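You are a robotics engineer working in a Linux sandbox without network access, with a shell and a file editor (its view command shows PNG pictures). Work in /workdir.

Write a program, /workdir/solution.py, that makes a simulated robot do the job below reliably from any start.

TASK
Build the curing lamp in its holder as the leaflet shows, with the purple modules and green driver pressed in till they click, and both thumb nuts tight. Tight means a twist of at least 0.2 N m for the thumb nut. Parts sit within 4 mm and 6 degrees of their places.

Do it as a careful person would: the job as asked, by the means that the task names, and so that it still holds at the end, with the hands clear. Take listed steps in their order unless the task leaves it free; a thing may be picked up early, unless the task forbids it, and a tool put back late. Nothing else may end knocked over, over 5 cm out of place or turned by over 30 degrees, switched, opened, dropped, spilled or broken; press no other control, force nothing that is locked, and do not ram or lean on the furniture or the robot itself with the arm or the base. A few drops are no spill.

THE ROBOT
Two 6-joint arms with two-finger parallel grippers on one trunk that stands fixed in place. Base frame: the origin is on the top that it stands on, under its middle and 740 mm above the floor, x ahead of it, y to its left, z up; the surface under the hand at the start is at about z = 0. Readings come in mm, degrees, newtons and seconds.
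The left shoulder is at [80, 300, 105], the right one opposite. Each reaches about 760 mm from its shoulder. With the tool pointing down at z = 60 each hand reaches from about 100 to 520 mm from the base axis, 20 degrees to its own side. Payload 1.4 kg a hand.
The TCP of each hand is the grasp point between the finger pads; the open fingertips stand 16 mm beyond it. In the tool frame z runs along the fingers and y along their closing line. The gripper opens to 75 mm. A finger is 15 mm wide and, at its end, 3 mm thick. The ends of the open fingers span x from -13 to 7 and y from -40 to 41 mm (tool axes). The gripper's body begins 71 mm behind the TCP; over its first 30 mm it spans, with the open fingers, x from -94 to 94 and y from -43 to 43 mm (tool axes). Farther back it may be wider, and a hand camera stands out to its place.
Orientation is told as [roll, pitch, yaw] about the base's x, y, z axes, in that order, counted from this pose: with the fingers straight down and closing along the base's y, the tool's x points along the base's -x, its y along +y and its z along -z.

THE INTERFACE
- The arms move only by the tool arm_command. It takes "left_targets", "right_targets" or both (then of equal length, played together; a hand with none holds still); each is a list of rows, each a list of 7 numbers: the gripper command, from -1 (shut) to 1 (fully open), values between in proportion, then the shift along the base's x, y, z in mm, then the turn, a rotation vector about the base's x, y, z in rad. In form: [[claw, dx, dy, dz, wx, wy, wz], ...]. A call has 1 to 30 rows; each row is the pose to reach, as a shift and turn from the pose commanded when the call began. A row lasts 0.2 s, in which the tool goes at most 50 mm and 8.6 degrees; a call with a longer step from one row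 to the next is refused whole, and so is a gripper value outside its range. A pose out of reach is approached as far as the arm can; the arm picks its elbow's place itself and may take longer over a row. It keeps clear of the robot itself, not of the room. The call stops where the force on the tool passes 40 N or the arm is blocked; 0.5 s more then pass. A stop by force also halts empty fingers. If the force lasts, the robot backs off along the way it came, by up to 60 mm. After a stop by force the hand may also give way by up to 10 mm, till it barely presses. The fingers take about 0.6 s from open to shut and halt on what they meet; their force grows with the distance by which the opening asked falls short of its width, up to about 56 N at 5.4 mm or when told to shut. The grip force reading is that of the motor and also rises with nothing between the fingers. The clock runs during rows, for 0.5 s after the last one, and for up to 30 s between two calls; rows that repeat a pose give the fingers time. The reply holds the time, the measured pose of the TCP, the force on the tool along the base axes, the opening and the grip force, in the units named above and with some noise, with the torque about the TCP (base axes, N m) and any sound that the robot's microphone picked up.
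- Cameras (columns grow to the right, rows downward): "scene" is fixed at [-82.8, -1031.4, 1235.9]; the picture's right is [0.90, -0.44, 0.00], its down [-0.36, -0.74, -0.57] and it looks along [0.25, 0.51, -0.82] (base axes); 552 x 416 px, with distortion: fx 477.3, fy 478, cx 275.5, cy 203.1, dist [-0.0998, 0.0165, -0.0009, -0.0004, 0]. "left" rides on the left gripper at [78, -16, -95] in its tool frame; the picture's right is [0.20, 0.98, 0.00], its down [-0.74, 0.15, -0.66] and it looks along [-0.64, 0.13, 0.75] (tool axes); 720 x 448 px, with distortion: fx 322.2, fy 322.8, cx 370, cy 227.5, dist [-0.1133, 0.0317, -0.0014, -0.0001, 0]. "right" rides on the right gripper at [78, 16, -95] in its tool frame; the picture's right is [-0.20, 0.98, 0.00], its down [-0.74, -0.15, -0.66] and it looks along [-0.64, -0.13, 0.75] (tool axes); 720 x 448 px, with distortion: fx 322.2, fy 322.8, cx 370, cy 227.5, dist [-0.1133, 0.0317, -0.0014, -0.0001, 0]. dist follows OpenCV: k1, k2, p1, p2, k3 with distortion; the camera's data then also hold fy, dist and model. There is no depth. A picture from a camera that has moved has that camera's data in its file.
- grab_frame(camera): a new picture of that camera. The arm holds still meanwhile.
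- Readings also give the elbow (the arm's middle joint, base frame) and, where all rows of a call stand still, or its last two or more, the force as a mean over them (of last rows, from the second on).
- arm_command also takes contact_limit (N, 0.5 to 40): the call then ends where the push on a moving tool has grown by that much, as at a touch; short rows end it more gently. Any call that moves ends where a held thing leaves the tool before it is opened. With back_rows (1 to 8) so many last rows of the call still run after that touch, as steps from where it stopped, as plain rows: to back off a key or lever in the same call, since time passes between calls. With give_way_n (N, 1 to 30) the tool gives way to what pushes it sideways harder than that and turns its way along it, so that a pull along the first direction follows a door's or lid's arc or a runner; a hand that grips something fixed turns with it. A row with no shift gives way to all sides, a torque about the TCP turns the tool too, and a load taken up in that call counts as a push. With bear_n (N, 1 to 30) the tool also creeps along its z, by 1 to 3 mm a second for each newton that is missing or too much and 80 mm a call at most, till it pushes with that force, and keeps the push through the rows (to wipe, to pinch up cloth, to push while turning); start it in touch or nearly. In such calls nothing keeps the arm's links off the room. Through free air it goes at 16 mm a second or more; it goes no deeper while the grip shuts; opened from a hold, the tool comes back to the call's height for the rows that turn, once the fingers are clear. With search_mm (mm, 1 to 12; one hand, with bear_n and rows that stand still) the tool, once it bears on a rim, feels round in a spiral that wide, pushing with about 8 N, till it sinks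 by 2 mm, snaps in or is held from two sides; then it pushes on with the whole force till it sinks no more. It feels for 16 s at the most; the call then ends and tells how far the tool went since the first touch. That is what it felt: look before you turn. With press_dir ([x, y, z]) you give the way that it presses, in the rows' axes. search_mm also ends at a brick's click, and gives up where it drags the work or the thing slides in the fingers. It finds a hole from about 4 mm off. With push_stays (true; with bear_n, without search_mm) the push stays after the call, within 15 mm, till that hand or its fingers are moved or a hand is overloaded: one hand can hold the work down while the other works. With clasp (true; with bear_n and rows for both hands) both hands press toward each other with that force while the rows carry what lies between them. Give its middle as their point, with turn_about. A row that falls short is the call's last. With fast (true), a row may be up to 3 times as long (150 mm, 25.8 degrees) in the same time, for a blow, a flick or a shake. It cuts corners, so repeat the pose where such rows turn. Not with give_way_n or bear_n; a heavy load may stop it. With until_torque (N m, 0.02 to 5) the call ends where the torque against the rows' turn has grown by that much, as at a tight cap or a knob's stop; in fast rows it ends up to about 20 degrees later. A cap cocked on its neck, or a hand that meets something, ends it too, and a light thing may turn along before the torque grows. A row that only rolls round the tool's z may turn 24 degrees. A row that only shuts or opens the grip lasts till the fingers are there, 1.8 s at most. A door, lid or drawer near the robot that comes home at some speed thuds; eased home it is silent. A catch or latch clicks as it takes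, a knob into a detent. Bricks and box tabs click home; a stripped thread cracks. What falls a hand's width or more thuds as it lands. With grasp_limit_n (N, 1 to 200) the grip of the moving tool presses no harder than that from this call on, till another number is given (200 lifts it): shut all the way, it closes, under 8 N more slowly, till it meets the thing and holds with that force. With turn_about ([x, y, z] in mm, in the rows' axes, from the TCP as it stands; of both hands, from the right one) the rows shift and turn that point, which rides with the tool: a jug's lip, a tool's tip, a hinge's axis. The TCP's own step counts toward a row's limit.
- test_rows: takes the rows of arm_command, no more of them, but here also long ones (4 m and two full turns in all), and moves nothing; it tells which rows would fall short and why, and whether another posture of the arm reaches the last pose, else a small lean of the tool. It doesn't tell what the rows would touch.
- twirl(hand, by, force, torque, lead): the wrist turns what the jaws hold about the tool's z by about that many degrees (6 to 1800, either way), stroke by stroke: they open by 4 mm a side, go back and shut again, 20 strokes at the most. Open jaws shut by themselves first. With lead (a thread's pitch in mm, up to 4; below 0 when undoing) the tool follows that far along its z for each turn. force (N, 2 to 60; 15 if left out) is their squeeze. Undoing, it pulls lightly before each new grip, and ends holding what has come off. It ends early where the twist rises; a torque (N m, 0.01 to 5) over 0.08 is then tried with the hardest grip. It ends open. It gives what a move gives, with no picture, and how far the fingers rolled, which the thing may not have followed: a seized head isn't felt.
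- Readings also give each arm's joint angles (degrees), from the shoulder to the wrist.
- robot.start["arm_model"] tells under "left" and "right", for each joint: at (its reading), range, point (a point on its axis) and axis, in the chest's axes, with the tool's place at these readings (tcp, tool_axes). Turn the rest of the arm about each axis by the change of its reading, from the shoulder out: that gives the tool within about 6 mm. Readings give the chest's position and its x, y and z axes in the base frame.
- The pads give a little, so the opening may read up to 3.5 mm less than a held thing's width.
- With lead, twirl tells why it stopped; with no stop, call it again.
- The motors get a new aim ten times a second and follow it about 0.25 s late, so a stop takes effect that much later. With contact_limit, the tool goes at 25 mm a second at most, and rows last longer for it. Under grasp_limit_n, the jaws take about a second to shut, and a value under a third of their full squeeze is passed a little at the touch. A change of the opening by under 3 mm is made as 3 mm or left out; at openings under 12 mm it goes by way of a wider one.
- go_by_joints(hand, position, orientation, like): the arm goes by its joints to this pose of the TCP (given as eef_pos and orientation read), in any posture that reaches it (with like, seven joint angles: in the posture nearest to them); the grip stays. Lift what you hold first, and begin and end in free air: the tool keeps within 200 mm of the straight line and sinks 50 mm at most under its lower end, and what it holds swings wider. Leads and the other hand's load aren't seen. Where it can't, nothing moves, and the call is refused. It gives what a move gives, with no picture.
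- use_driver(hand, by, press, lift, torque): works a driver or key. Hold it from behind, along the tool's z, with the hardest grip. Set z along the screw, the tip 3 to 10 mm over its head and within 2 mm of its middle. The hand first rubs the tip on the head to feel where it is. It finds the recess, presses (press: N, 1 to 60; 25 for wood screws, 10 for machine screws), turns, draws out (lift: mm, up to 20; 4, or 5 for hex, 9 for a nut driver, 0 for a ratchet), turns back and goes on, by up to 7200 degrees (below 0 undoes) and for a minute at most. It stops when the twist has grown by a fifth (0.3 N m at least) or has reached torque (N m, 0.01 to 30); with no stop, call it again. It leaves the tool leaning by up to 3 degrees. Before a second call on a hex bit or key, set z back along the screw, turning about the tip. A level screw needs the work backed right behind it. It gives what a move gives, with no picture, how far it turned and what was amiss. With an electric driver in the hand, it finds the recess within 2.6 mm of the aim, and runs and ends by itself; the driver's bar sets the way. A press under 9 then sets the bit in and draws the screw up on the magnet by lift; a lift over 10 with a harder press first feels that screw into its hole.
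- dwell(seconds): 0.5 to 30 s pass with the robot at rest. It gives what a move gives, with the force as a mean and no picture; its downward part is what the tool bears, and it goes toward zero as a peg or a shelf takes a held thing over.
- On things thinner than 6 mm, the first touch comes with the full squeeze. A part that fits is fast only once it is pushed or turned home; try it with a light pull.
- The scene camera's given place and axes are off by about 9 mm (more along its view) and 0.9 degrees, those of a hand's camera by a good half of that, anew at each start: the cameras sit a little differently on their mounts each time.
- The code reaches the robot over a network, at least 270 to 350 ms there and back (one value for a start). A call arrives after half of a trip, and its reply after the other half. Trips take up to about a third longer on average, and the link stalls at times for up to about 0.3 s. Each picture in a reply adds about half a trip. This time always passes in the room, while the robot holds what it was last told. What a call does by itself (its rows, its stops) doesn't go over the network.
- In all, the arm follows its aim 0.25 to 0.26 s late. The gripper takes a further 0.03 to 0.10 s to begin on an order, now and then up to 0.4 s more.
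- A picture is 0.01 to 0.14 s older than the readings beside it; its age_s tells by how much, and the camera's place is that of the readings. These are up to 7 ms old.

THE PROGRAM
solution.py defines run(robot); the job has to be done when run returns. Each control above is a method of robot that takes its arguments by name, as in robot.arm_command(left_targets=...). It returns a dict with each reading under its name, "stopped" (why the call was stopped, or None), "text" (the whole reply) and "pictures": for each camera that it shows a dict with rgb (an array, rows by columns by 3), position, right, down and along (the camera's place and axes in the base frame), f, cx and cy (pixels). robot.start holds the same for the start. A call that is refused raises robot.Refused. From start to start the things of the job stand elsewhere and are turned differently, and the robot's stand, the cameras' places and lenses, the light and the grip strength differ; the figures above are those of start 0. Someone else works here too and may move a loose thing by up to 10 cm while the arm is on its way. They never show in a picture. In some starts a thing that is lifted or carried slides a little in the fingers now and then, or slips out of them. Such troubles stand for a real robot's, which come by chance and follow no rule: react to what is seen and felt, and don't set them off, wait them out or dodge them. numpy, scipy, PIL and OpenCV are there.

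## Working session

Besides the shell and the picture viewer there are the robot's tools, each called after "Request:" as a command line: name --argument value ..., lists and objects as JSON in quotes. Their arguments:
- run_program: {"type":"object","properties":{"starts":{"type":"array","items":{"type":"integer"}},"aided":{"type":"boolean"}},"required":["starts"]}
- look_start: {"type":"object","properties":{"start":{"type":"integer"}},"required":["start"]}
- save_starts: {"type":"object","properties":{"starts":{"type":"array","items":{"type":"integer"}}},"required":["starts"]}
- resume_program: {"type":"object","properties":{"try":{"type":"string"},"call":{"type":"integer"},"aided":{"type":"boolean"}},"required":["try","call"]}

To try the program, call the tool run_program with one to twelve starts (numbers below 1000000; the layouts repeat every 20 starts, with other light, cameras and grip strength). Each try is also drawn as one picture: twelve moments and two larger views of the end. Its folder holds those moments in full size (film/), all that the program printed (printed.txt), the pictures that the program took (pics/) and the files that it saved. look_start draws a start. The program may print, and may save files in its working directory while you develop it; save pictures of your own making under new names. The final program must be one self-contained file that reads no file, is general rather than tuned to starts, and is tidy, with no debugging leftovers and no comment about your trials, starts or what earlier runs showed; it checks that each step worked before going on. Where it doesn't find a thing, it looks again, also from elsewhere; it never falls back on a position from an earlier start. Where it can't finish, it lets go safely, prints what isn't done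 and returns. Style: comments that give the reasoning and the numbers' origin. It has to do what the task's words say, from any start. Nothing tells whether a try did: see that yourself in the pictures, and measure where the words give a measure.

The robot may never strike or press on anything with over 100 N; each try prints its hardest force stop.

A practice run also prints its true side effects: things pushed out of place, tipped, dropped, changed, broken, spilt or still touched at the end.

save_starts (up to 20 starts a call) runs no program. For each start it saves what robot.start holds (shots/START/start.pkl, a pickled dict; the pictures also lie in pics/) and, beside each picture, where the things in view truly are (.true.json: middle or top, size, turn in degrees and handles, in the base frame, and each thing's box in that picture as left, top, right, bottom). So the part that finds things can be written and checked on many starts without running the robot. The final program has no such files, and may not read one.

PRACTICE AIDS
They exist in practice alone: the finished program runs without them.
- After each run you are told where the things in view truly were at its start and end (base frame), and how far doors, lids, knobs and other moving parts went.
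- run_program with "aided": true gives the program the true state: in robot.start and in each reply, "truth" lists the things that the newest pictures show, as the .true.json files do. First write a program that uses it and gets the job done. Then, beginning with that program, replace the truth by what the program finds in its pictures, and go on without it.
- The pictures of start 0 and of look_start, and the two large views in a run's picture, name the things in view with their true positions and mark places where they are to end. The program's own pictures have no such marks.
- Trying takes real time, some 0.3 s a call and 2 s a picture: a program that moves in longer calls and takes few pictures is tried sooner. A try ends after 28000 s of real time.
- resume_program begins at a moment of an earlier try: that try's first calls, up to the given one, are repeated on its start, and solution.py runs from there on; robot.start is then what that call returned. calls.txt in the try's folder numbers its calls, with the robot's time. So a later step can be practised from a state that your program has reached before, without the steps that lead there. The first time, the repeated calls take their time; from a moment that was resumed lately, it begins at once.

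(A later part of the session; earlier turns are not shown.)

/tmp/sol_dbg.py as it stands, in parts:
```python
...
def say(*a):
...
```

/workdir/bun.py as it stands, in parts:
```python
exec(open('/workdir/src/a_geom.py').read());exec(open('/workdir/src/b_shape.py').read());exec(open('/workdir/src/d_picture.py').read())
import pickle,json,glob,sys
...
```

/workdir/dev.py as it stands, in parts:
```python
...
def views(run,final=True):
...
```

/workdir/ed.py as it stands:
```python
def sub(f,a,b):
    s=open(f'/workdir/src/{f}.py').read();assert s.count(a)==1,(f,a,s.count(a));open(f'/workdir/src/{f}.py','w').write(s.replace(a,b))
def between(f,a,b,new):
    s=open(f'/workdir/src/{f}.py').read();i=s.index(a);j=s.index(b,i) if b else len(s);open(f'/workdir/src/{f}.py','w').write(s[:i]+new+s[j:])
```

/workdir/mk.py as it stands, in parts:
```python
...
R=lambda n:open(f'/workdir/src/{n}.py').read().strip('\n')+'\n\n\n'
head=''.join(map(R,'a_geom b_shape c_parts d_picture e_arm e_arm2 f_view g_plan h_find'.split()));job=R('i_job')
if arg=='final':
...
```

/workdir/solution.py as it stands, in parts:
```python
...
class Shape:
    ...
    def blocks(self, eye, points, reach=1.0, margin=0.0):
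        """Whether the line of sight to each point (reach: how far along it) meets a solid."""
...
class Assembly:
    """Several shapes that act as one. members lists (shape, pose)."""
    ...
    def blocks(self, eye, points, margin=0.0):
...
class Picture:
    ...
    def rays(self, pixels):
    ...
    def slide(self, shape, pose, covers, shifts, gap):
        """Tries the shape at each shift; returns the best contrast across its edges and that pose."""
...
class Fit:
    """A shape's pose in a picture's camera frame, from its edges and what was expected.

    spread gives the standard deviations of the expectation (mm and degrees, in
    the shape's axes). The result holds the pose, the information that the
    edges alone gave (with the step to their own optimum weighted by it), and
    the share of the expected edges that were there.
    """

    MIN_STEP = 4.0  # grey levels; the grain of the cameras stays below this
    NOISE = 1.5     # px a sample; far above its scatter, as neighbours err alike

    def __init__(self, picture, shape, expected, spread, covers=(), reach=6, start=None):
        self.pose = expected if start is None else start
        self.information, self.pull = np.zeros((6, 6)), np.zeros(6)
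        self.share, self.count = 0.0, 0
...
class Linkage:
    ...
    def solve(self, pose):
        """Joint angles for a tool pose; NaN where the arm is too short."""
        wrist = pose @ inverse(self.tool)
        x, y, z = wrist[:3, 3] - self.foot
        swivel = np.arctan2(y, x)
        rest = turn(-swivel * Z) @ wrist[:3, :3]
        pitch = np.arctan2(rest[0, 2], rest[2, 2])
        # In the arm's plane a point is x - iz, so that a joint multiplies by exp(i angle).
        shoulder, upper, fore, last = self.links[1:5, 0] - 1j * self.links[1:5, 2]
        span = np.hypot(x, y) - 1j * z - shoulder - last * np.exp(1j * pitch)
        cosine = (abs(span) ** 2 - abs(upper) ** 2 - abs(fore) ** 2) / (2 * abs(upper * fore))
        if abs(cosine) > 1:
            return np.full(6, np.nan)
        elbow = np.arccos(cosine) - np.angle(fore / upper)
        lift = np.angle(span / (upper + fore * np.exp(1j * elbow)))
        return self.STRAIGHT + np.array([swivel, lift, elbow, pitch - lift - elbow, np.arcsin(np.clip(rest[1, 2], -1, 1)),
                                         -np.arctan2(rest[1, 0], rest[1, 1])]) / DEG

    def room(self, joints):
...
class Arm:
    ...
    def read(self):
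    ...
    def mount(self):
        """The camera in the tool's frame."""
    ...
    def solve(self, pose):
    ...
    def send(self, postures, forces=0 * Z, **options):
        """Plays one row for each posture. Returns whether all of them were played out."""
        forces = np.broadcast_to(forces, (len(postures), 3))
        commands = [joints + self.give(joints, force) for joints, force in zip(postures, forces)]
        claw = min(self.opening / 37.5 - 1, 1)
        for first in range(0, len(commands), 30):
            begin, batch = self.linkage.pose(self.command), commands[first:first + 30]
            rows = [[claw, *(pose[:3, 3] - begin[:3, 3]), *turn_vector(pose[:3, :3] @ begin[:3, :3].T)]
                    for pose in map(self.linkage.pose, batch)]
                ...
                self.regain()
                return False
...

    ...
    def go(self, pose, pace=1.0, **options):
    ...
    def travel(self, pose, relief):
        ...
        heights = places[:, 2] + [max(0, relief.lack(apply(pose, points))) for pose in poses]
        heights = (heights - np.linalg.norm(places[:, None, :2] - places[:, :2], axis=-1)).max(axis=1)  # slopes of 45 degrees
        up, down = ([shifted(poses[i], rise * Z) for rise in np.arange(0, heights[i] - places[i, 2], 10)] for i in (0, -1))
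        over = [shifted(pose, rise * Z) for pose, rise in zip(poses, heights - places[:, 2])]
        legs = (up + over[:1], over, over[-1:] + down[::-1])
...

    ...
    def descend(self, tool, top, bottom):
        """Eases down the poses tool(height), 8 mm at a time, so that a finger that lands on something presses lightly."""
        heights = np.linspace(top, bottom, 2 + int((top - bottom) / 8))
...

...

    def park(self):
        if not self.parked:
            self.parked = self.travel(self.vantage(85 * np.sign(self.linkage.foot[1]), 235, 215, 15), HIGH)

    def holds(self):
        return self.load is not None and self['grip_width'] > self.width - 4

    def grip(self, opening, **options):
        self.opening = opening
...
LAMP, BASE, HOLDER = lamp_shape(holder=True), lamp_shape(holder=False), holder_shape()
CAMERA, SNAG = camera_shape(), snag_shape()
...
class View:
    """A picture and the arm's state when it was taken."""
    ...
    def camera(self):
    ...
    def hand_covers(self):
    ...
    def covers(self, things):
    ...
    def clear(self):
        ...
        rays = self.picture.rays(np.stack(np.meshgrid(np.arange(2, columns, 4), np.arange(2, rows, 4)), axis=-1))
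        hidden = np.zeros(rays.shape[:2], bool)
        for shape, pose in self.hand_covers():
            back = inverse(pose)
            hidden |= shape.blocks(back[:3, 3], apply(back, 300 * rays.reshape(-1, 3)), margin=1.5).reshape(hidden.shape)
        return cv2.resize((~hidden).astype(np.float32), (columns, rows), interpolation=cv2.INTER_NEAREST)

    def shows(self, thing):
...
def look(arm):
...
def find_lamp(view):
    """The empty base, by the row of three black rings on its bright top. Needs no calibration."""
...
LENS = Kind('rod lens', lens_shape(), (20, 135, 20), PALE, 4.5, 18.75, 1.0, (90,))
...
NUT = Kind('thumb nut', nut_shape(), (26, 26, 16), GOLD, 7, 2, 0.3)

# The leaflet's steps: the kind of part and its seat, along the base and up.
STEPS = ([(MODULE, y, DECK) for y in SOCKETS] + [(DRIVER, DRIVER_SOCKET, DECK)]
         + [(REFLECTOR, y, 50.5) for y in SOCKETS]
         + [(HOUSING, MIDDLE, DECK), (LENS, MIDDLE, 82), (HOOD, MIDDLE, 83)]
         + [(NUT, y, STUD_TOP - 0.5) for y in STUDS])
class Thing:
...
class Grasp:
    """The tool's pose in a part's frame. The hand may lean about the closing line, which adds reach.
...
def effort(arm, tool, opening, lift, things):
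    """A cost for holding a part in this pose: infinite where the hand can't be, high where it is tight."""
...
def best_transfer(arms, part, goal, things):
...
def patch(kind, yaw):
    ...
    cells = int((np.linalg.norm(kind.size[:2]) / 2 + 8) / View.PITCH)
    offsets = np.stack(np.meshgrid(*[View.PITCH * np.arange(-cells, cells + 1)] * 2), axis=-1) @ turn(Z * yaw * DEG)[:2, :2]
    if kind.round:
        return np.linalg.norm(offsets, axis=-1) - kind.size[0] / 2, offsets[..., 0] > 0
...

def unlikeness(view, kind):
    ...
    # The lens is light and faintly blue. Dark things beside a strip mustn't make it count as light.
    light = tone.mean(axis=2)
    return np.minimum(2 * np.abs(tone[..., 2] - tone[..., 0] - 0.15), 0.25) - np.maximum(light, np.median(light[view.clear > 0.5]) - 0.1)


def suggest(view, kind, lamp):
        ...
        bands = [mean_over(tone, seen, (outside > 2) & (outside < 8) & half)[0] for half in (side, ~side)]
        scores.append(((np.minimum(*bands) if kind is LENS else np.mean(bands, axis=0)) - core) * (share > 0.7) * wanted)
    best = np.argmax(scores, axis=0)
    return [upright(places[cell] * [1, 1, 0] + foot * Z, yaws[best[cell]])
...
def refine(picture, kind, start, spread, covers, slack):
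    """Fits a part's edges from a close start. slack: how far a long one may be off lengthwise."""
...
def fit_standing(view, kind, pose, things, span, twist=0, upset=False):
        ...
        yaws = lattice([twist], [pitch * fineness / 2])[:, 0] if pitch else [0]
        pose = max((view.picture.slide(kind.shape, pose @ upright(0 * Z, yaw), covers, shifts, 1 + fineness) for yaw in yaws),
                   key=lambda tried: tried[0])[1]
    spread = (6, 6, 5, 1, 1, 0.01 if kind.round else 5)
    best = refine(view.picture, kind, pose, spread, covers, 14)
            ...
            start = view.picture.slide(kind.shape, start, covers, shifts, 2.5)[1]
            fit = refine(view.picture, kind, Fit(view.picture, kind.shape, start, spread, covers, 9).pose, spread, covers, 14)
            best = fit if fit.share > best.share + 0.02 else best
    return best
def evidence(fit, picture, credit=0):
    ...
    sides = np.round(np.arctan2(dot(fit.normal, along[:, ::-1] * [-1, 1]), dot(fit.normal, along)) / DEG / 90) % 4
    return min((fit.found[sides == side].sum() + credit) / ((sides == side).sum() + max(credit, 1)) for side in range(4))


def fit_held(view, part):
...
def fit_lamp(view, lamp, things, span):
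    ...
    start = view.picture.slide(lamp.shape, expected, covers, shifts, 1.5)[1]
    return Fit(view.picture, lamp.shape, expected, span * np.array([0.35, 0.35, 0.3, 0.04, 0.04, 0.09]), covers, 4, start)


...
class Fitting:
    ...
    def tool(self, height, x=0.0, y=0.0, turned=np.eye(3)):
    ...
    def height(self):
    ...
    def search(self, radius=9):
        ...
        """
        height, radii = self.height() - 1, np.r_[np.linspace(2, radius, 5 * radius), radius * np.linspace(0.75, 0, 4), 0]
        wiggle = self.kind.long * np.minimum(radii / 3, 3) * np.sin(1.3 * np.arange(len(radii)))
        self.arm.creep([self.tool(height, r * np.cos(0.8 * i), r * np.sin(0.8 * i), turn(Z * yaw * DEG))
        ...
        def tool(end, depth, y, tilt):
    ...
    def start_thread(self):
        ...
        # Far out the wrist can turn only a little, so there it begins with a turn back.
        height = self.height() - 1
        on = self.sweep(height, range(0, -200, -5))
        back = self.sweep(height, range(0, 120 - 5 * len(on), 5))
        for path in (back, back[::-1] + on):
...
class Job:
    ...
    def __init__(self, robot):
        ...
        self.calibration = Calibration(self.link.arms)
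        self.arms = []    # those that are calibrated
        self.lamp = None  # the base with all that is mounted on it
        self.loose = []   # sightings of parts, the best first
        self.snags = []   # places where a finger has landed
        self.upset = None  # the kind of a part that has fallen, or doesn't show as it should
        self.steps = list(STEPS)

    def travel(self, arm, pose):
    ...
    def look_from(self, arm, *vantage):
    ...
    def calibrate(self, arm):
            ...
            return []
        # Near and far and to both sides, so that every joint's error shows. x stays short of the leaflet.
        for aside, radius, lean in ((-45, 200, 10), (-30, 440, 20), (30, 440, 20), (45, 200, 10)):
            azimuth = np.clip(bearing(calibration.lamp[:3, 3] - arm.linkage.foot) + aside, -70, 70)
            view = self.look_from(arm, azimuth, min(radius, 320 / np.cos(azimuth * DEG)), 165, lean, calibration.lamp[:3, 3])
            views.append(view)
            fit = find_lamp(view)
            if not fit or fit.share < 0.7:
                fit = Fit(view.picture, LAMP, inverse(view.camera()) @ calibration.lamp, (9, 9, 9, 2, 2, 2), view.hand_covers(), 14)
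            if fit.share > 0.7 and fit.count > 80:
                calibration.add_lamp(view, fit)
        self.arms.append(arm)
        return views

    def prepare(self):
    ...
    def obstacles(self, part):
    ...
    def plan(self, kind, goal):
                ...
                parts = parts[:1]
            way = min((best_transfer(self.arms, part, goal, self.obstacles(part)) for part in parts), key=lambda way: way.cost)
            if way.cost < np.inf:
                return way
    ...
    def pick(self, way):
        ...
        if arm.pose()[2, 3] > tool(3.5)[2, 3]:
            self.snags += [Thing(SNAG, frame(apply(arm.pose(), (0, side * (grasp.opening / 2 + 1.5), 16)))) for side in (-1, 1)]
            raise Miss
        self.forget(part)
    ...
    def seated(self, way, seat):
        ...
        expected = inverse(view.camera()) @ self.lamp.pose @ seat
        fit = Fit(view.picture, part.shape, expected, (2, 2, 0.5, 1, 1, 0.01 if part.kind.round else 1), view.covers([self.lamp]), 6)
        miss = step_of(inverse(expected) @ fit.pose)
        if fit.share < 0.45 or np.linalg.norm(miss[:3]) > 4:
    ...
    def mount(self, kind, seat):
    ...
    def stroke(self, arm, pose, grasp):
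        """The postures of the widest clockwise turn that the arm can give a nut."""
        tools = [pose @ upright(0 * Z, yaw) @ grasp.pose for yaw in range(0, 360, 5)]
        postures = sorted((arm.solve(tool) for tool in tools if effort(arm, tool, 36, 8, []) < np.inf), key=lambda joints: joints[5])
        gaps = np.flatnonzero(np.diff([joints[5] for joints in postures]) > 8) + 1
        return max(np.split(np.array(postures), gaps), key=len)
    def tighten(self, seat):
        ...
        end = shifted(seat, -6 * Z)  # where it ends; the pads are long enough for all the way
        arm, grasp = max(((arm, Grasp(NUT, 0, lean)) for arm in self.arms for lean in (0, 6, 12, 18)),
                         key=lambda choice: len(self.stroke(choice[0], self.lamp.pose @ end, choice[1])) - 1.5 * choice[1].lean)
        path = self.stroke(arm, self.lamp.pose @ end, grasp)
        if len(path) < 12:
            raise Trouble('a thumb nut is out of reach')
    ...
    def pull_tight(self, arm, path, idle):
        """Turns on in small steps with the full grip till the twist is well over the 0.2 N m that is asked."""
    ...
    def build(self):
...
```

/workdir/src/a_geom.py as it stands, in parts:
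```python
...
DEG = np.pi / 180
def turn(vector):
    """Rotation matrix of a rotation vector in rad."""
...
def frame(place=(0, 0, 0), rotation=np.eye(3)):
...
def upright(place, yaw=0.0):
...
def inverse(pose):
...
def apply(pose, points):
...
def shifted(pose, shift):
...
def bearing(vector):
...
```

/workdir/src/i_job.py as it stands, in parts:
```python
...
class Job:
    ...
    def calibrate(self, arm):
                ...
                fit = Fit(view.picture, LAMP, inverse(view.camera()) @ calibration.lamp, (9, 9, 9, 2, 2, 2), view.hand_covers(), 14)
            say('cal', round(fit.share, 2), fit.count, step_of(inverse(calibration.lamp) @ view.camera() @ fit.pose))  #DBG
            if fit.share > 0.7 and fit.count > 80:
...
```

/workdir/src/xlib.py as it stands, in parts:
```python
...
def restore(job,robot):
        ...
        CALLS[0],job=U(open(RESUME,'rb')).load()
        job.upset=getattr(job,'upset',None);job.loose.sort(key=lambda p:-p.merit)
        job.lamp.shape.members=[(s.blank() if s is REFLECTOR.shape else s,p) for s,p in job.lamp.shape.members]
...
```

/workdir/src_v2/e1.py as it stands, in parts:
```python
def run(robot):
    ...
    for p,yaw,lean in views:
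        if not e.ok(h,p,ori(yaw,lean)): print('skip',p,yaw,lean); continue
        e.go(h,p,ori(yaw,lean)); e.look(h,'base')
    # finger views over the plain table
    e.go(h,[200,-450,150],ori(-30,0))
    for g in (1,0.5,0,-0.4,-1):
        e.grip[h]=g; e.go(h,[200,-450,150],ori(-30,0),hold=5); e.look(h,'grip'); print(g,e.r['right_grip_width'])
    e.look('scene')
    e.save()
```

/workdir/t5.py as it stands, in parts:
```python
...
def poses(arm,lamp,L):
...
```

```bash
cd /workdir; python - <<'E'
from ed import *
s=open('src/a_geom.py').read()
open('src/a_geom.py','w').write('''"""Builds the curing lamp in its holder, in the order of the leaflet.

The readings of the arms are some degrees off, while the parts have about a
millimetre of play. So the hand cameras do the measuring:

1. Each hand views the fixed lamp base from five sides, which calibrates its arm.
2. Parts are found by their colour, and placed exactly by fitting their edges.
3. Over the lamp, one picture shows both the held part and its seat.
4. The joints are soft. A push is made by commanding them beyond where they
   stand, so it stays light whatever the part meets.

Each step is checked, by the click, a light pull, the twist or a look. After a
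miss the part is sought anew and the step is tried again.

Lengths are in mm, angles in degrees and forces in N, where nothing else is said.
"""

'''+s)
sub('e_arm',"""        return self.STRAIGHT + np.array([swivel, lift, elbow, pitch - lift - elbow, np.arcsin(np.clip(rest[1, 2], -1, 1)),
                                         -np.arctan2(rest[1, 0], rest[1, 1])]) / DEG
""","""        sway, roll = np.arcsin(np.clip(rest[1, 2], -1, 1)), -np.arctan2(rest[1, 0], rest[1, 1])
        return self.STRAIGHT + np.array([swivel, lift, elbow, pitch - lift - elbow, sway, roll]) / DEG
""")
sub('e_arm2',"""        heights = (heights - np.linalg.norm(places[:, None, :2] - places[:, :2], axis=-1)).max(axis=1)  # slopes of 45 degrees
        up, down = ([shifted(poses[i], rise * Z) for rise in np.arange(0, heights[i] - places[i, 2], 10)] for i in (0, -1))
""","""        apart = np.linalg.norm(places[:, None, :2] - places[:, :2], axis=-1)
        heights = (heights - apart).max(axis=1)  # slopes of 45 degrees
        up, down = ([shifted(poses[end], rise * Z) for rise in np.arange(0, heights[end] - places[end, 2], 10)]
                    for end in (0, -1))
""")
sub('e_arm2','"""Eases down the poses tool(height), 8 mm at a time, so that a finger that lands on something presses lightly."""',
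 '"""Goes down the poses tool(height), 8 mm at a time, so that a finger can only land lightly on something."""')
sub('f_view',"""        hidden = np.zeros(rays.shape[:2], bool)
        for shape, pose in self.hand_covers():
            back = inverse(pose)
            hidden |= shape.blocks(back[:3, 3], apply(back, 300 * rays.reshape(-1, 3)), margin=1.5).reshape(hidden.shape)
""","""        hidden = Assembly(*self.hand_covers()).blocks(0 * Z, 300 * rays.reshape(-1, 3), 1.5).reshape(rays.shape[:2])
""")
sub('h_find',"""    offsets = np.stack(np.meshgrid(*[View.PITCH * np.arange(-cells, cells + 1)] * 2), axis=-1) @ turn(Z * yaw * DEG)[:2, :2]
""","""    line = View.PITCH * np.arange(-cells, cells + 1)
    offsets = np.stack(np.meshgrid(line, line), axis=-1) @ turn(Z * yaw * DEG)[:2, :2]
""")
sub('h_find',"""    light = tone.mean(axis=2)
    return np.minimum(2 * np.abs(tone[..., 2] - tone[..., 0] - 0.15), 0.25) - np.maximum(light, np.median(light[view.clear > 0.5]) - 0.1)
""","""    light, blue = tone.mean(axis=2), tone[..., 2] - tone[..., 0]
    return np.minimum(2 * np.abs(blue - 0.15), 0.25) - np.maximum(light, np.median(light[view.clear > 0.5]) - 0.1)
""")
sub('h_find',"""        scores.append(((np.minimum(*bands) if kind is LENS else np.mean(bands, axis=0)) - core) * (share > 0.7) * wanted)
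""","""        around = np.minimum(*bands) if kind is LENS else np.mean(bands, axis=0)
        scores.append((around - core) * (share > 0.7) * wanted)
""")
sub('h_find',"""        pose = max((view.picture.slide(kind.shape, pose @ upright(0 * Z, yaw), covers, shifts, 1 + fineness) for yaw in yaws),
                   key=lambda tried: tried[0])[1]
""","""        tries = [view.picture.slide(kind.shape, pose @ upright(0 * Z, yaw), covers, shifts, 1 + fineness)
                 for yaw in yaws]
        pose = max(tries, key=lambda tried: tried[0])[1]
""")
sub('h_find',"""            fit = refine(view.picture, kind, Fit(view.picture, kind.shape, start, spread, covers, 9).pose, spread, covers, 14)
""","""            start = Fit(view.picture, kind.shape, start, spread, covers, 9).pose
            fit = refine(view.picture, kind, start, spread, covers, 14)
""")
sub('h_find',"""    return min((fit.found[sides == side].sum() + credit) / ((sides == side).sum() + max(credit, 1)) for side in range(4))
""","""    return min((fit.found[sides == side].sum() + credit) / ((sides == side).sum() + max(credit, 1))
               for side in range(4))
""")
sub('h_find',"""    return Fit(view.picture, lamp.shape, expected, span * np.array([0.35, 0.35, 0.3, 0.04, 0.04, 0.09]), covers, 4, start)
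""","""    spread = span * np.array([0.35, 0.35, 0.3, 0.04, 0.04, 0.09])  # the span is about three deviations
    return Fit(view.picture, lamp.shape, expected, spread, covers, 4, start)
""")
sub('i_job',"""        height, radii = self.height() - 1, np.r_[np.linspace(2, radius, 5 * radius), radius * np.linspace(0.75, 0, 4), 0]
""","""        height = self.height() - 1
        radii = np.r_[np.linspace(2, radius, 5 * radius), radius * np.linspace(0.75, 0, 4), 0]
""")
between('i_job',"        # Near and far and to both sides","            say('cal'","""        # Near and far and to both sides, so that every joint's error shows.
        for aside, radius, lean in ((-45, 200, 10), (-30, 440, 20), (30, 440, 20), (45, 200, 10)):
            lamp = calibration.lamp
            azimuth = np.clip(bearing(lamp[:3, 3] - arm.linkage.foot) + aside, -70, 70)
            radius = min(radius, 320 / np.cos(azimuth * DEG))  # the hand stays short of the leaflet
            view = self.look_from(arm, azimuth, radius, 165, lean, lamp[:3, 3])
            views.append(view)
            fit = find_lamp(view)
            if not fit or fit.share < 0.7:  # a ring may be hidden, but by now the lamp's place is roughly known
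                expected = inverse(view.camera()) @ lamp
                fit = Fit(view.picture, LAMP, expected, (9, 9, 9, 2, 2, 2), view.hand_covers(), 14)
""")
sub('i_job',"""            way = min((best_transfer(self.arms, part, goal, self.obstacles(part)) for part in parts), key=lambda way: way.cost)
""","""            ways = [best_transfer(self.arms, part, goal, self.obstacles(part)) for part in parts]
            way = min(ways, key=lambda way: way.cost)
""")
sub('i_job',"""            self.snags += [Thing(SNAG, frame(apply(arm.pose(), (0, side * (grasp.opening / 2 + 1.5), 16)))) for side in (-1, 1)]
""","""            tips = apply(arm.pose(), [(0, side * (grasp.opening / 2 + 1.5), 16) for side in (-1, 1)])
            self.snags += [Thing(SNAG, frame(tip)) for tip in tips]
""")
sub('i_job',"""        fit = Fit(view.picture, part.shape, expected, (2, 2, 0.5, 1, 1, 0.01 if part.kind.round else 1), view.covers([self.lamp]), 6)
""","""        spread = (2, 2, 0.5, 1, 1, 0.01 if part.kind.round else 1)
        fit = Fit(view.picture, part.shape, expected, spread, view.covers([self.lamp]), 6)
""")
sub('i_job',"""        postures = sorted((arm.solve(tool) for tool in tools if effort(arm, tool, 36, 8, []) < np.inf), key=lambda joints: joints[5])
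""","""        postures = [arm.solve(tool) for tool in tools if effort(arm, tool, 36, 8, []) < np.inf]
        postures.sort(key=lambda joints: joints[5])
""")
sub('i_job',"""        arm, grasp = max(((arm, Grasp(NUT, 0, lean)) for arm in self.arms for lean in (0, 6, 12, 18)),
                         key=lambda choice: len(self.stroke(choice[0], self.lamp.pose @ end, choice[1])) - 1.5 * choice[1].lean)
        path = self.stroke(arm, self.lamp.pose @ end, grasp)
""","""        grasps = [Grasp(NUT, 0, lean) for lean in (0, 6, 12, 18)]
        choices = [(self.stroke(arm, self.lamp.pose @ end, grasp), arm, grasp) for arm in self.arms for grasp in grasps]
        path, arm, grasp = max(choices, key=lambda choice: len(choice[0]) - 1.5 * choice[2].lean)
""")
sub('i_job',"""        self.arms = []    # those that are calibrated
        self.lamp = None  # the base with all that is mounted on it
        self.loose = []   # sightings of parts, the best first
        self.snags = []   # places where a finger has landed
        self.upset = None  # the kind of a part that has fallen, or doesn't show as it should
        self.steps = list(STEPS)
""","""        self.steps = list(STEPS)  # those that are still to do
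        self.arms = []            # those that are calibrated
        self.lamp = None          # the base with all that is mounted on it
        self.loose = []           # sightings of parts, the best first
        self.snags = []           # places where a finger has landed
        self.upset = None         # the kind of a part that has fallen, or doesn't show as it should
""")
sub('e_arm2',"""    def park(self):
        if not self.parked:""",'''    def park(self):
        """Swings the arm out to its own side, clear of the lamp and of the other arm."""
        if not self.parked:''')
E
./mk.py final; python chk.py; awk 'length>120{print FILENAME":"FNR": "length": "$0}' solution.py; grep -n -i "dbg\|say(\|note(\|mark(\|inject\|truth\|start [0-9]\|trial\|pickle\|open(" solution.py; sed -n '/^class Fitting/,$p' solution.py
```

```text
attrs? ['Refused', 'as_euler', 'as_matrix', 'as_rotvec', 'equations', 'from_euler', 'from_matrix', 'grab_frame', 'inv', 'matrix_rank', 'neighbors', 'norm', 'simplices']
unused ['run']
class Fitting:
    """A held part on its way to a seat. Heights count from the seat; x and y are the anchor's."""

    LIGHT = -2.5 * Z  # N; a push that just overcomes the friction of the joints
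    REST = 2.6        # a module waits on its catch at 2 mm, and on the rim of its socket at 3.5

    def __init__(self, arm, anchor, seat=np.eye(4)):
        self.arm, self.anchor, self.seat, self.kind = arm, anchor, seat, arm.load.kind

    def tool(self, height, x=0.0, y=0.0, turned=np.eye(3)):
        part = frame(self.seat[:3, 3] + (x, y, height), turned @ self.seat[:3, :3])
        return self.anchor.pose @ part @ inverse(self.arm.load.grip)

    def offset(self):
        return (inverse(self.anchor.pose) @ self.arm.pose() @ self.arm.load.grip - self.seat)[:3, 3]

    def height(self):
        return self.offset()[2]

    def sink(self, height):
        """Eases the part down and then leans on it. Pushed in free air it would drift aside."""
        poses = [self.tool(h) for h in np.r_[np.linspace(self.height(), height, 6)[1:], height, height]]
        self.arm.creep(poses, np.outer([0, 0, 0, 0, 0.5, 1, 1], self.LIGHT))

    def search(self, radius=9):
        """Rubs the part round in a spiral on what holds it up. It trails the command by several mm.

        A long part has to meet two holes or slots, so it is also turned to and fro.
        """
        height = self.height() - 1
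        radii = np.r_[np.linspace(2, radius, 5 * radius), radius * np.linspace(0.75, 0, 4), 0]
        wiggle = self.kind.long * np.minimum(radii / 3, 3) * np.sin(1.3 * np.arange(len(radii)))
        self.arm.creep([self.tool(height, r * np.cos(0.8 * i), r * np.sin(0.8 * i), turn(Z * yaw * DEG))
                        for i, (r, yaw) in enumerate(zip(radii, wiggle))], self.LIGHT)

    def lower(self):
        """Brings the part down in stages, with ever wider searches where it is held up. Returns whether it is down."""
        radius, ledge = 0, np.inf
        while self.arm.holds() and not self.arm.astray:
            aim = self.height() - max(6, self.kind.guide / 6)
            aim = aim if aim > self.REST else -1
            self.sink(aim)
            *aside, height = self.offset()
            if height < self.REST and aim < 0:
                return True
            if height < self.kind.guide - 8:  # it is well in its guide, so the hand needn't pull against that
                self.seat = shifted(self.seat, [*(aside - np.clip(aside, -1.5, 1.5)), 0])
            if height > aim + 2.5:
                if self.kind.long and height < min(12, ledge - 6):
                    look_at_load(self.arm)  # it may be down already, having slid in the fingers on the way
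                    if self.height() < self.REST:
                        return True
                radius, ledge = (9, height) if height < ledge - 6 else (radius + 3, ledge)
                if radius > 15:
                    break
                self.search(radius)
        return False

    def hook(self):
        """The lens has about a millimetre of room at each end. So one end goes in first and slides up to its wall."""
        def tool(end, depth, y, tilt):
            rise = self.kind.size[1] / 2 * np.sin(tilt * DEG)
            return self.tool(self.kind.guide - depth + rise, 0, end * y, turn(-X * end * tilt * DEG))

        end = max((-1, 1), key=lambda end: self.arm.linkage.room(self.arm.solve(tool(end, 0, 0, 5))))
        self.arm.settle(tool(end, -3, -3.5, 5), 0.8)
        self.arm.creep([tool(end, depth, -3.5, 5) for depth in (-1, 1, 3, 5, 6, 6)])
        self.arm.creep([tool(end, 6, y, 5) for y in (-2, -0.5, 1, 2.5, 3.5, 3.5)])
        self.arm.creep([tool(end, 6, 3.5, tilt) for tilt in np.linspace(5, 0, 8)], 1.0 * end * self.anchor.pose[:3, 1])

    def centre(self):
        """Draws the lens back from the wall that it was set against."""
        y = 0.0
        for _ in range(4):
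            if abs(self.offset()[1]) > 0.5:
                y -= self.offset()[1]
                self.arm.creep([self.tool(0.5, 0, y)] * 3)

    def click(self):
        """Presses till the catch snaps, which takes about 15 N."""
        snaps, posture, push = self.arm.link.snaps, self.arm.joints, 3
        for goal in (12, 16, 19, 22, 26):
            pushes = np.r_[np.linspace(push, goal, 2 + (goal - push) // 3)[1:], goal]
            self.arm.send([posture] * len(pushes), np.outer(pushes, -Z))
            push = goal
            if self.arm.link.snaps > snaps or self.arm.astray:
                break
        if not self.arm.astray:
            self.arm.send([posture] * 5, np.outer(np.linspace(push, 2, 6)[1:], -Z))

    def fast(self):
        """Whether the part stays down in a light pull. A loose one comes up over half the way, in spite of friction."""
        height, posture = self.height(), self.arm.joints
        self.arm.send([posture] * 4, np.outer([1, 3, 5, 5], Z))
        rise = self.height() - height
        self.arm.send([posture] * 2)
        return self.arm.holds() and rise < max(2, self.arm.spring(5) / 3)

    def caught(self):
        """Whether something holds the part from the sides. A free one follows 6 of the 10 mm, a held one 2."""
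        height, ends = self.height() - 4, []
        for y in (5, -5, 0):
            self.arm.go(self.tool(height, 0, y), 0.3)
            ends.append(self.offset()[1])
        return ends[0] - ends[1] < 3.5

    def sweep(self, height, angles):
        """Postures that turn the part by these angles in turn, as far as the joints have room."""
        postures = (self.arm.solve(self.tool(height, turned=turn(Z * angle * DEG))) for angle in angles)
        return list(takewhile(lambda joints: self.arm.linkage.room(joints) > 2, postures))

    def start_thread(self):
        """Sets a nut onto the chamfer of its stud, and turns it on under a light push."""
        self.sink(-2)
        if not self.caught():
            self.search()
            if not self.caught():
                return False
        # Far out the wrist can turn only a little, so there it begins with a turn back.
        height = self.height() - 1
        on = self.sweep(height, range(0, -200, -5))
        back = self.sweep(height, range(0, 120 - 5 * len(on), 5))
        for path in (back, back[::-1] + on):
            if path:
                self.arm.follow(path, pace=2, forces=self.LIGHT, fast=True)
        return self.fast()

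    def insert(self):
        """Takes the part from just over its guide to its seat. Returns whether it is home."""
        if self.kind is NUT:
            return self.start_thread()
        if self.kind is LENS:
            self.hook()
        snaps, down = self.arm.link.snaps, self.lower()
        if self.kind is LENS and down:
            self.centre()
        if self.kind not in (MODULE, DRIVER):
            return down
        if not self.arm.holds() or self.arm.astray:
            return False
        self.click()
        return self.arm.link.snaps > snaps or self.fast()


# ---------------------------------------------------------------------------
# The job
# ---------------------------------------------------------------------------


class Job:
    # Where a hand looks from when it seeks something: azimuth, radius, height and lean.
    LOOKOUTS = [(azimuth, radius, height, lean) for radius, height, lean in ((180, 190, 10), (300, 180, 15))
                for azimuth in (0, 35, 70, -35, -70)]

    def __init__(self, robot):
        self.link = Link(robot)
        self.calibration = Calibration(self.link.arms)
        self.steps = list(STEPS)  # those that are still to do
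        self.arms = []            # those that are calibrated
        self.lamp = None          # the base with all that is mounted on it
        self.loose = []           # sightings of parts, the best first
        self.snags = []           # places where a finger has landed
        self.upset = None         # the kind of a part that has fallen, or doesn't show as it should

    def travel(self, arm, pose):
        for other in self.link.arms:
            if other is not arm:
                other.park()
        if arm.load is None:
            return arm.travel(pose, HIGH)
        # Any part that is still to come may stand anywhere, since someone may have moved it.
        level = TRAY_FLOOR + max([28] + [kind.size[2] for kind, _, _ in self.steps[1:]])
        return arm.travel(pose, Relief(level, apply(self.lamp.pose, self.lamp.shape.points)))

    def look_from(self, arm, *vantage):
        arm.opening = 4  # shut fingers hide least
        self.travel(arm, arm.vantage(*vantage))
        return look(arm)

    # ----- Getting to know the robot and the table -----

    def calibrate(self, arm):
        """Finds the lamp with this arm's camera and views it from all round. Returns the views."""
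        calibration, views, vantages = self.calibration, [], self.LOOKOUTS
        if calibration.lamp is not None:
            vantages = [arm.overlook(calibration.lamp[:3, 3], aside) for aside in (0, 15, -15)]
        for vantage in vantages:
            views.append(self.look_from(arm, *vantage))
            fit = find_lamp(views[-1])
            if fit and fit.share > 0.7:
                calibration.add_lamp(views[-1], fit)
                break
        else:
            return []
        # Near and far and to both sides, so that every joint's error shows.
        for aside, radius, lean in ((-45, 200, 10), (-30, 440, 20), (30, 440, 20), (45, 200, 10)):
            lamp = calibration.lamp
            azimuth = np.clip(bearing(lamp[:3, 3] - arm.linkage.foot) + aside, -70, 70)
            radius = min(radius, 320 / np.cos(azimuth * DEG))  # the hand stays short of the leaflet
            view = self.look_from(arm, azimuth, radius, 165, lean, lamp[:3, 3])
            views.append(view)
            fit = find_lamp(view)
            if not fit or fit.share < 0.7:  # a ring may be hidden, but by now the lamp's place is roughly known
                expected = inverse(view.camera()) @ lamp
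                fit = Fit(view.picture, LAMP, expected, (9, 9, 9, 2, 2, 2), view.hand_covers(), 14)
            if fit.share > 0.7 and fit.count > 80:
                calibration.add_lamp(view, fit)
        self.arms.append(arm)
        return views

    def prepare(self):
        right, left = self.link.arms
        for arm in (right, left):
            view = View(arm, self.link.robot.start['pictures'][arm.side])
            self.calibration.add_fingers(view, find_fingers(view))
        views = []
        for arm in (right, left, right):  # an arm that didn't find the lamp may learn of it from the other
            if arm not in self.arms:
                views += self.calibrate(arm)
        if not self.arms:
            raise Trouble('the lamp base was not found')
        self.lamp = Thing(Assembly((BASE, np.eye(4))), self.calibration.lamp)
        for view in views:
            self.notice(view)

    def known(self, kind):
        """The best sightings of a kind, as many as there are parts left."""
        return [part for part in self.loose if part.kind is kind][:sum(step[0] is kind for step in self.steps)]

    def notice(self, view):
        """Enters the parts that a view shows. One that is missing loses merit, but still counts as an obstacle."""
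        sightings, self.loose = self.loose, []
        for part in sightings:
            part.merit -= 0.4 * view.shows(part)
        for kind in dict.fromkeys(step[0] for step in self.steps):
            sightings += find_parts(view, kind, self.lamp, kind is self.upset)
        for part in sorted(sightings, key=lambda part: -part.merit):
            if not any(part.overlaps(other) for other in self.loose):
                self.loose.append(part)

    def forget(self, part):
        self.loose = [other for other in self.loose if not other.overlaps(part)]

    def obstacles(self, part):
        return [self.lamp] + self.snags + [other for other in self.loose if not other.overlaps(part)]

    def survey(self, kind):
        """Looks over the table till a part of this kind turns up."""
        views = []
        for radius in sorted({vantage[1] for vantage in self.LOOKOUTS}):
            for arm in sorted(self.arms, key=lambda arm: arm.parked):
                for vantage in sorted(vantage for vantage in self.LOOKOUTS if vantage[1] == radius):
                    views.append(self.look_from(arm, *vantage))
                    self.notice(views[-1])
                    if self.known(kind):
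                        return
        self.upset = kind
        for view in views:
            self.notice(view)
        if not self.known(kind):
            raise Trouble(f'no {kind.name} was found')

    def track_lamp(self, view, span, things=()):
        """The base has a millimetre of play in its holder, and the calibration errs by up to four."""
        fit = fit_lamp(view, self.lamp, things, span)
        if fit.share > 0.5 and fit.count > 30:
            self.lamp.pose = view.camera() @ fit.pose

    # ----- Moving a part -----

    def plan(self, kind, goal):
        for _ in range(2):
            if not self.known(kind):
                self.survey(kind)
            parts = self.known(kind)
            if parts[0].pose[2, 3] > DECK - 10:  # one that lies on the lamp is in the way of the others
                parts = parts[:1]
            ways = [best_transfer(self.arms, part, goal, self.obstacles(part)) for part in parts]
            way = min(ways, key=lambda way: way.cost)
            if way.cost < np.inf:
                return way
            self.loose, self.snags = [], []  # what seems to be in the way may have been moved, or misread
        raise Trouble(f'the {kind.name} is out of reach')

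    def confirm(self, way, span, twist=0, around=True):
        """Looks whether the part is still there and, with around, whether the fingers still have room."""
        view, part, upset = look(way.arm), way.part, way.part.kind is self.upset
        fit = fit_standing(view, part.kind, part.pose, [self.lamp], span, twist, upset)
        self.forget(part)
        # A long part's sides fit anywhere along it, so its ends count too; close up, the fingers hide much of them.
        if fit.share < 0.48 or evidence(fit, view.picture, 2) < (0.28 if around else 0.2):
            raise Miss
        part.pose = view.camera() @ fit.pose if upset else level(view.camera() @ fit.pose)
        self.loose.append(Part(part.kind, part.pose, 1.0))
        if around:
            self.notice(view)
            if effort(way.arm, part.pose @ way.grasp.pose, way.grasp.opening, 15, self.obstacles(part)) == np.inf:
                raise Miss

    def pick(self, way):
        """Takes the part. It may be moved at any time, so the hand looks three times on its way down."""
        arm, part, grasp = way.arm, way.part, way.grasp
        part.pose = way.origin

        def tool(height):
            return part.pose @ frame(height * Z) @ grasp.pose

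        over = part.kind.size[2] - part.kind.tip + 8
        arm.opening = grasp.opening
        # Higher than the tallest part, and drawn back to have both ends in view.
        self.travel(arm, tool(max(over + 27, 62)) @ frame(X * part.kind.size[1] / 4))
        self.confirm(way, 20, 6)
        arm.go(tool(over + 10))
        arm.settle(tool(over), 2.5)
        self.confirm(way, 6)
        arm.settle(tool(over), 2.0)
        if arm.descend(tool, over, 4):
            self.confirm(way, 3, around=False)
            arm.settle(tool(0), 1.2)
        if arm.pose()[2, 3] > tool(3.5)[2, 3]:
            tips = apply(arm.pose(), [(0, side * (grasp.opening / 2 + 1.5), 16) for side in (-1, 1)])
            self.snags += [Thing(SNAG, frame(tip)) for tip in tips]
            raise Miss
        self.forget(part)
        arm.grip(0, grasp_limit_n=part.kind.squeeze)
        if arm.astray or abs(arm['grip_width'] - grasp.width + 1) > 3:
            raise Miss
        part.grip = part.taken = inverse(arm.pose()) @ part.pose
        part.grip[1, 3] = 0  # the fingers have centred it
        way.origin, arm.load, arm.width = part.pose, part, arm['grip_width']

    def sight(self, fitting, span):
        """Sees how the part sits in the hand and where the lamp is. In one picture, the arm's errors drop out."""
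        if not fitting.arm.holds():
            raise Miss
        self.track_lamp(look_at_load(fitting.arm), span)

    def align(self, fitting):
        """Brings the held part just over its guide."""
        arm, kind = fitting.arm, fitting.kind
        pose = fitting.tool(kind.guide + 20)  # from here the seat shows in front of a small part
        if kind.long:
            # It would hide the lamp but for one stud, so the hand first stands aside, clear of the arm's own foot.
            asides = [shifted(pose, pose[:3, :3] @ at(back, across * np.sign(arm.seat[1, 3]), 0) * [1, 1, 0])
                      for back, across in ((60, -90), (60, -60), (0, 100))]
            pose = next((aside for aside in asides if arm.radius(aside) > 135), pose)
        self.travel(arm, pose)
        self.sight(fitting, 7)
        if kind.long:
            self.travel(arm, fitting.tool(kind.guide + 14))
        for _ in range(3):
            arm.settle(fitting.tool(kind.guide + 3), 1.5)
            self.sight(fitting, 1.5 if kind.long else 3)
            if np.linalg.norm(fitting.offset()[:2]) < 4:  # after a larger correction, look again
                break
        arm.settle(fitting.tool(kind.guide + 3), 0.5)

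    def release(self, way):
        arm, part = way.arm, way.part
        arm.send([arm.joints])  # ends the push, or the hand would drop as the fingers open
        part.pose, arm.load = arm.pose() @ part.grip, None
        arm.grip(way.grasp.width + 10)
        arm.go(shifted(arm.pose(), (part.kind.size[2] + 20) * Z))

    def deliver(self, way):
        """Takes the held part to its seat and lets go of it."""
        seat = inverse(self.lamp.pose) @ way.goal
        for _ in range(3):
            fitting = Fitting(way.arm, self.lamp, seat)
            self.align(fitting)
            if fitting.insert():
                return self.release(way)
            if not way.arm.holds():
                break
        raise Miss

    def seated(self, way, seat):
        """Looks whether the part lies on its seat, and returns just where."""
        view, part = look(way.arm), way.part
        self.track_lamp(view, 4, [part])
        expected = inverse(view.camera()) @ self.lamp.pose @ seat
        spread = (2, 2, 0.5, 1, 1, 0.01 if part.kind.round else 1)
        fit = Fit(view.picture, part.shape, expected, spread, view.covers([self.lamp]), 6)
        miss = step_of(inverse(expected) @ fit.pose)
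        if fit.share < 0.45 or np.linalg.norm(miss[:3]) > 4:
            self.loose.insert(0, Part(part.kind, level(part.pose), 2.0))
            raise Miss
        # A long part has a millimetre of play; what goes beyond that is an error of the view.
        return seat @ upright(np.clip(miss[:3], -1, 1) * [1, 1, 0], miss[5]) if part.kind.long else seat

    def start_over(self, way):
        """Frees the hand after a miss, and looks where the part is now."""
        arm, part, places = way.arm, way.part, [way.origin[:3, 3]]
        if arm.holds():
            fitting = Fitting(arm, Thing(None, way.origin))
            self.travel(arm, fitting.tool(20))
            arm.settle(fitting.tool(9), 1.2)
            for height in (3, -1):
                fitting.sink(height)
            self.release(way)
            self.loose.insert(0, Part(part.kind, level(part.pose), 0.5))
        else:
            if arm.load:  # it has slipped out, and the arm stopped there
                self.upset = part.kind
                places.append(arm.pose()[:3, 3])
                if np.linalg.norm((arm.pose() @ part.grip - way.goal)[:2, 3]) < 20:  # it may have dropped onto its seat
                    self.loose.insert(0, Part(part.kind, way.goal, 2.0))
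            arm.load = None
            arm.grip(way.grasp.opening)
            arm.go(shifted(arm.pose(), part.kind.size[2] * Z))
        for place in places:
            self.notice(self.look_from(arm, *arm.overlook(place)))

    def mount(self, kind, seat):
        for _ in range(8):
            way = self.plan(kind, self.lamp.pose @ seat)
            try:
                self.pick(way)
                self.deliver(way)
                return seat if kind is NUT else self.seated(way, seat)  # a nut has stood a pull already
            except Miss:
                self.start_over(way)
        raise Trouble(f'the {kind.name} could not be mounted')

    # ----- The nuts -----

    def stroke(self, arm, pose, grasp):
        """The postures of the widest clockwise turn that the arm can give a nut."""
        tools = [pose @ upright(0 * Z, yaw) @ grasp.pose for yaw in range(0, 360, 5)]
        postures = [arm.solve(tool) for tool in tools if effort(arm, tool, 36, 8, []) < np.inf]
        postures.sort(key=lambda joints: joints[5])
        gaps = np.flatnonzero(np.diff([joints[5] for joints in postures]) > 8) + 1
        return max(np.split(np.array(postures), gaps), key=len)

    def tighten(self, seat):
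        """Runs a nut down in strokes of the wrist, and pulls it tight."""
        end = shifted(seat, -6 * Z)  # where it ends; the pads are long enough for all the way
        grasps = [Grasp(NUT, 0, lean) for lean in (0, 6, 12, 18)]
        choices = [(self.stroke(arm, self.lamp.pose @ end, grasp), arm, grasp) for arm in self.arms for grasp in grasps]
        path, arm, grasp = max(choices, key=lambda choice: len(choice[0]) - 1.5 * choice[2].lean)
        if len(path) < 12:
            raise Trouble('a thumb nut is out of reach')
        arm.opening = 38
        self.travel(arm, shifted(arm.pose(path[len(path) // 2]), 25 * Z))
        self.track_lamp(look(arm), 7, [Thing(NUT.shape, self.lamp.pose @ seat)])
        path = self.stroke(arm, self.lamp.pose @ end, grasp)
        arm.go(arm.pose(path[len(path) // 2]), 0.3)
        arm.follow(path[len(path) // 2::-1], pace=3, fast=True)
        idle, turned = [0.07], 0  # the twist that the wrist's own friction shows, N m
        while turned < 3000:      # 6 mm of a 1 mm thread take 2200 degrees
            arm.grip(0, grasp_limit_n=35)
            if abs(arm['grip_width'] - 25) > 3:
                raise Trouble('a thumb nut came off its stud')
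            whole = arm.follow(path, pace=3, fast=True, until_torque=0.15)
            twist, done = arm['moment'][2], path[:1 + np.searchsorted(path[:, 5], arm.joints[5])]
            turned += max(5 * len(done), 100)
            arm.grip(36)
            arm.follow(done[::-1], pace=3, fast=True)
            if whole and twist < np.median(idle) + 0.08:
                idle.append(twist)
            elif self.pull_tight(arm, path, np.median(idle)):
                arm.go(shifted(arm.pose(), 30 * Z))
                return
        raise Trouble('a thumb nut does not get tight')

    def pull_tight(self, arm, path, idle):
        """Turns on in small steps with the full grip till the twist is well over the 0.2 N m that is asked."""
        arm.grip(0, grasp_limit_n=200)
        twist = 0.0
        for joints in path[1:11]:
            arm.send([joints] * 2)
            twist = max(twist, arm['moment'][2] - idle)
            if twist > 0.35:
                break
        arm.grip(36)
        arm.follow(path[:1])
        return twist > 0.28

    def build(self):
        self.prepare()
        while self.steps:
            kind, y, z = self.steps[0]
            seat = self.mount(kind, frame((0, y, z)))
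            if kind is NUT:
                self.tighten(seat)
                seat = shifted(seat, -5.5 * Z)
            # A reflector has play on its module, so its edges are no guide to the lamp.
            self.lamp.shape.members.append((kind.shape.blank() if kind is REFLECTOR else kind.shape, seat))
            self.steps, self.snags, self.upset = self.steps[1:], [], None

    def withdraw(self):
        for arm in self.link.arms:
            if arm['grip_force'] > 3:  # still shut on a nut
                arm.grip(min(arm['grip_width'] + 12, 75))
            arm.park()


def run(robot):
    job = Job(robot)
    try:
        job.build()
    except Trouble as trouble:
        print(f'Not done, as {trouble}:', ', '.join(step[0].name for step in job.steps))
    job.withdraw()
```

```bash
cd /workdir; python - <<'E'
from ed import *
sub('d_picture',"""    the share of the expected edges that were there.
""","""    the share of the expected edges that were there. That share is about 0.8 in a
    right fit and under 0.5 in a wrong one; the limits that are set on it lie between.
""")
sub('e_arm2',"claw = min(self.opening / 37.5 - 1, 1)","claw = min(self.opening / 37.5 - 1, 1)  # -1 is shut, 1 is 75 mm")
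sub('e_arm2',"""    def holds(self):
        return self.load is not None and self['grip_width'] > self.width - 4
""",'''    def holds(self):
        """The fingers shut further once the part is gone; the pads alone give by 3.5 mm at most."""
        return self.load is not None and self['grip_width'] > self.width - 4
''')
sub('g_plan',"# The leaflet's steps: the kind of part and its seat, along the base and up.","# The leaflet's steps: the kind of part, and where along the base and how high its foot comes to rest.")
sub('i_job',"        if arm.pose()[2, 3] > tool(3.5)[2, 3]:\n","        if arm.pose()[2, 3] > tool(3.5)[2, 3]:  # a finger has landed on something; the next grasp keeps off there\n")
sub('i_job',"abs(arm['grip_width'] - grasp.width + 1) > 3:\n","abs(arm['grip_width'] - grasp.width + 1) > 3:  # the pads give by about 1 mm\n")
sub('i_job',"""        if fit.share < 0.45 or np.linalg.norm(miss[:3]) > 4:
""","""        if fit.share < 0.45 or np.linalg.norm(miss[:3]) > 4:  # the task allows 4 mm
""")
sub('i_job',"    def plan(self, kind, goal):\n",'    def plan(self, kind, goal):\n        """The easiest way to bring one of the parts of a kind to a goal."""\n')
sub('i_job',"    def mount(self, kind, seat):\n",'    def mount(self, kind, seat):\n        """Brings a part of this kind home, and returns its pose on the lamp."""\n')
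sub('i_job',"    def prepare(self):\n",'    def prepare(self):\n        """Calibrates the arms, and enters the parts that showed meanwhile."""\n')
sub('i_job',"""as it should
""","""as it should
        self.twists = []          # to which the nuts were tightened, N m
""")
sub('i_job',"""            elif self.pull_tight(arm, path, np.median(idle)):
                arm.go(shifted(arm.pose(), 30 * Z))
                return
""","""                continue
            twist = self.pull_tight(arm, path, np.median(idle))
            if twist > 0.28:  # the task's 0.2 N m, and the 0.08 by which the friction varies
                self.twists.append(twist)
                arm.go(shifted(arm.pose(), 30 * Z))
                return
""")
sub('i_job',"        return twist > 0.28\n","        return twist\n")
sub('i_job','"""Turns on in small steps with the full grip till the twist is well over the 0.2 N m that is asked."""','"""Turns on in small steps with the full grip till the nut is well tight. Returns the twist that it took."""')
sub('i_job',"""        job.build()
    except""","""        job.build()
        print(f'Done: {job.link.snaps} clicks heard, nuts tightened to', *np.round(job.twists, 2), 'N m')
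    except""")
sub('xlib',"job.upset=getattr(job,'upset',None);","job.upset=getattr(job,'upset',None);job.twists=getattr(job,'twists',[]);")
E
./mk.py final; python chk.py; awk 'length>120{print FILENAME":"FNR": "length": "$0}' solution.py; cp solution.py /workdir/final_a.py; md5sum solution.py
```

```text
attrs? ['Refused', 'as_euler', 'as_matrix', 'as_rotvec', 'equations', 'from_euler', 'from_matrix', 'grab_frame', 'inv', 'matrix_rank', 'neighbors', 'norm', 'simplices']
unused ['run']
ebd17833281c19427553a6fd3f60917c  solution.py
```

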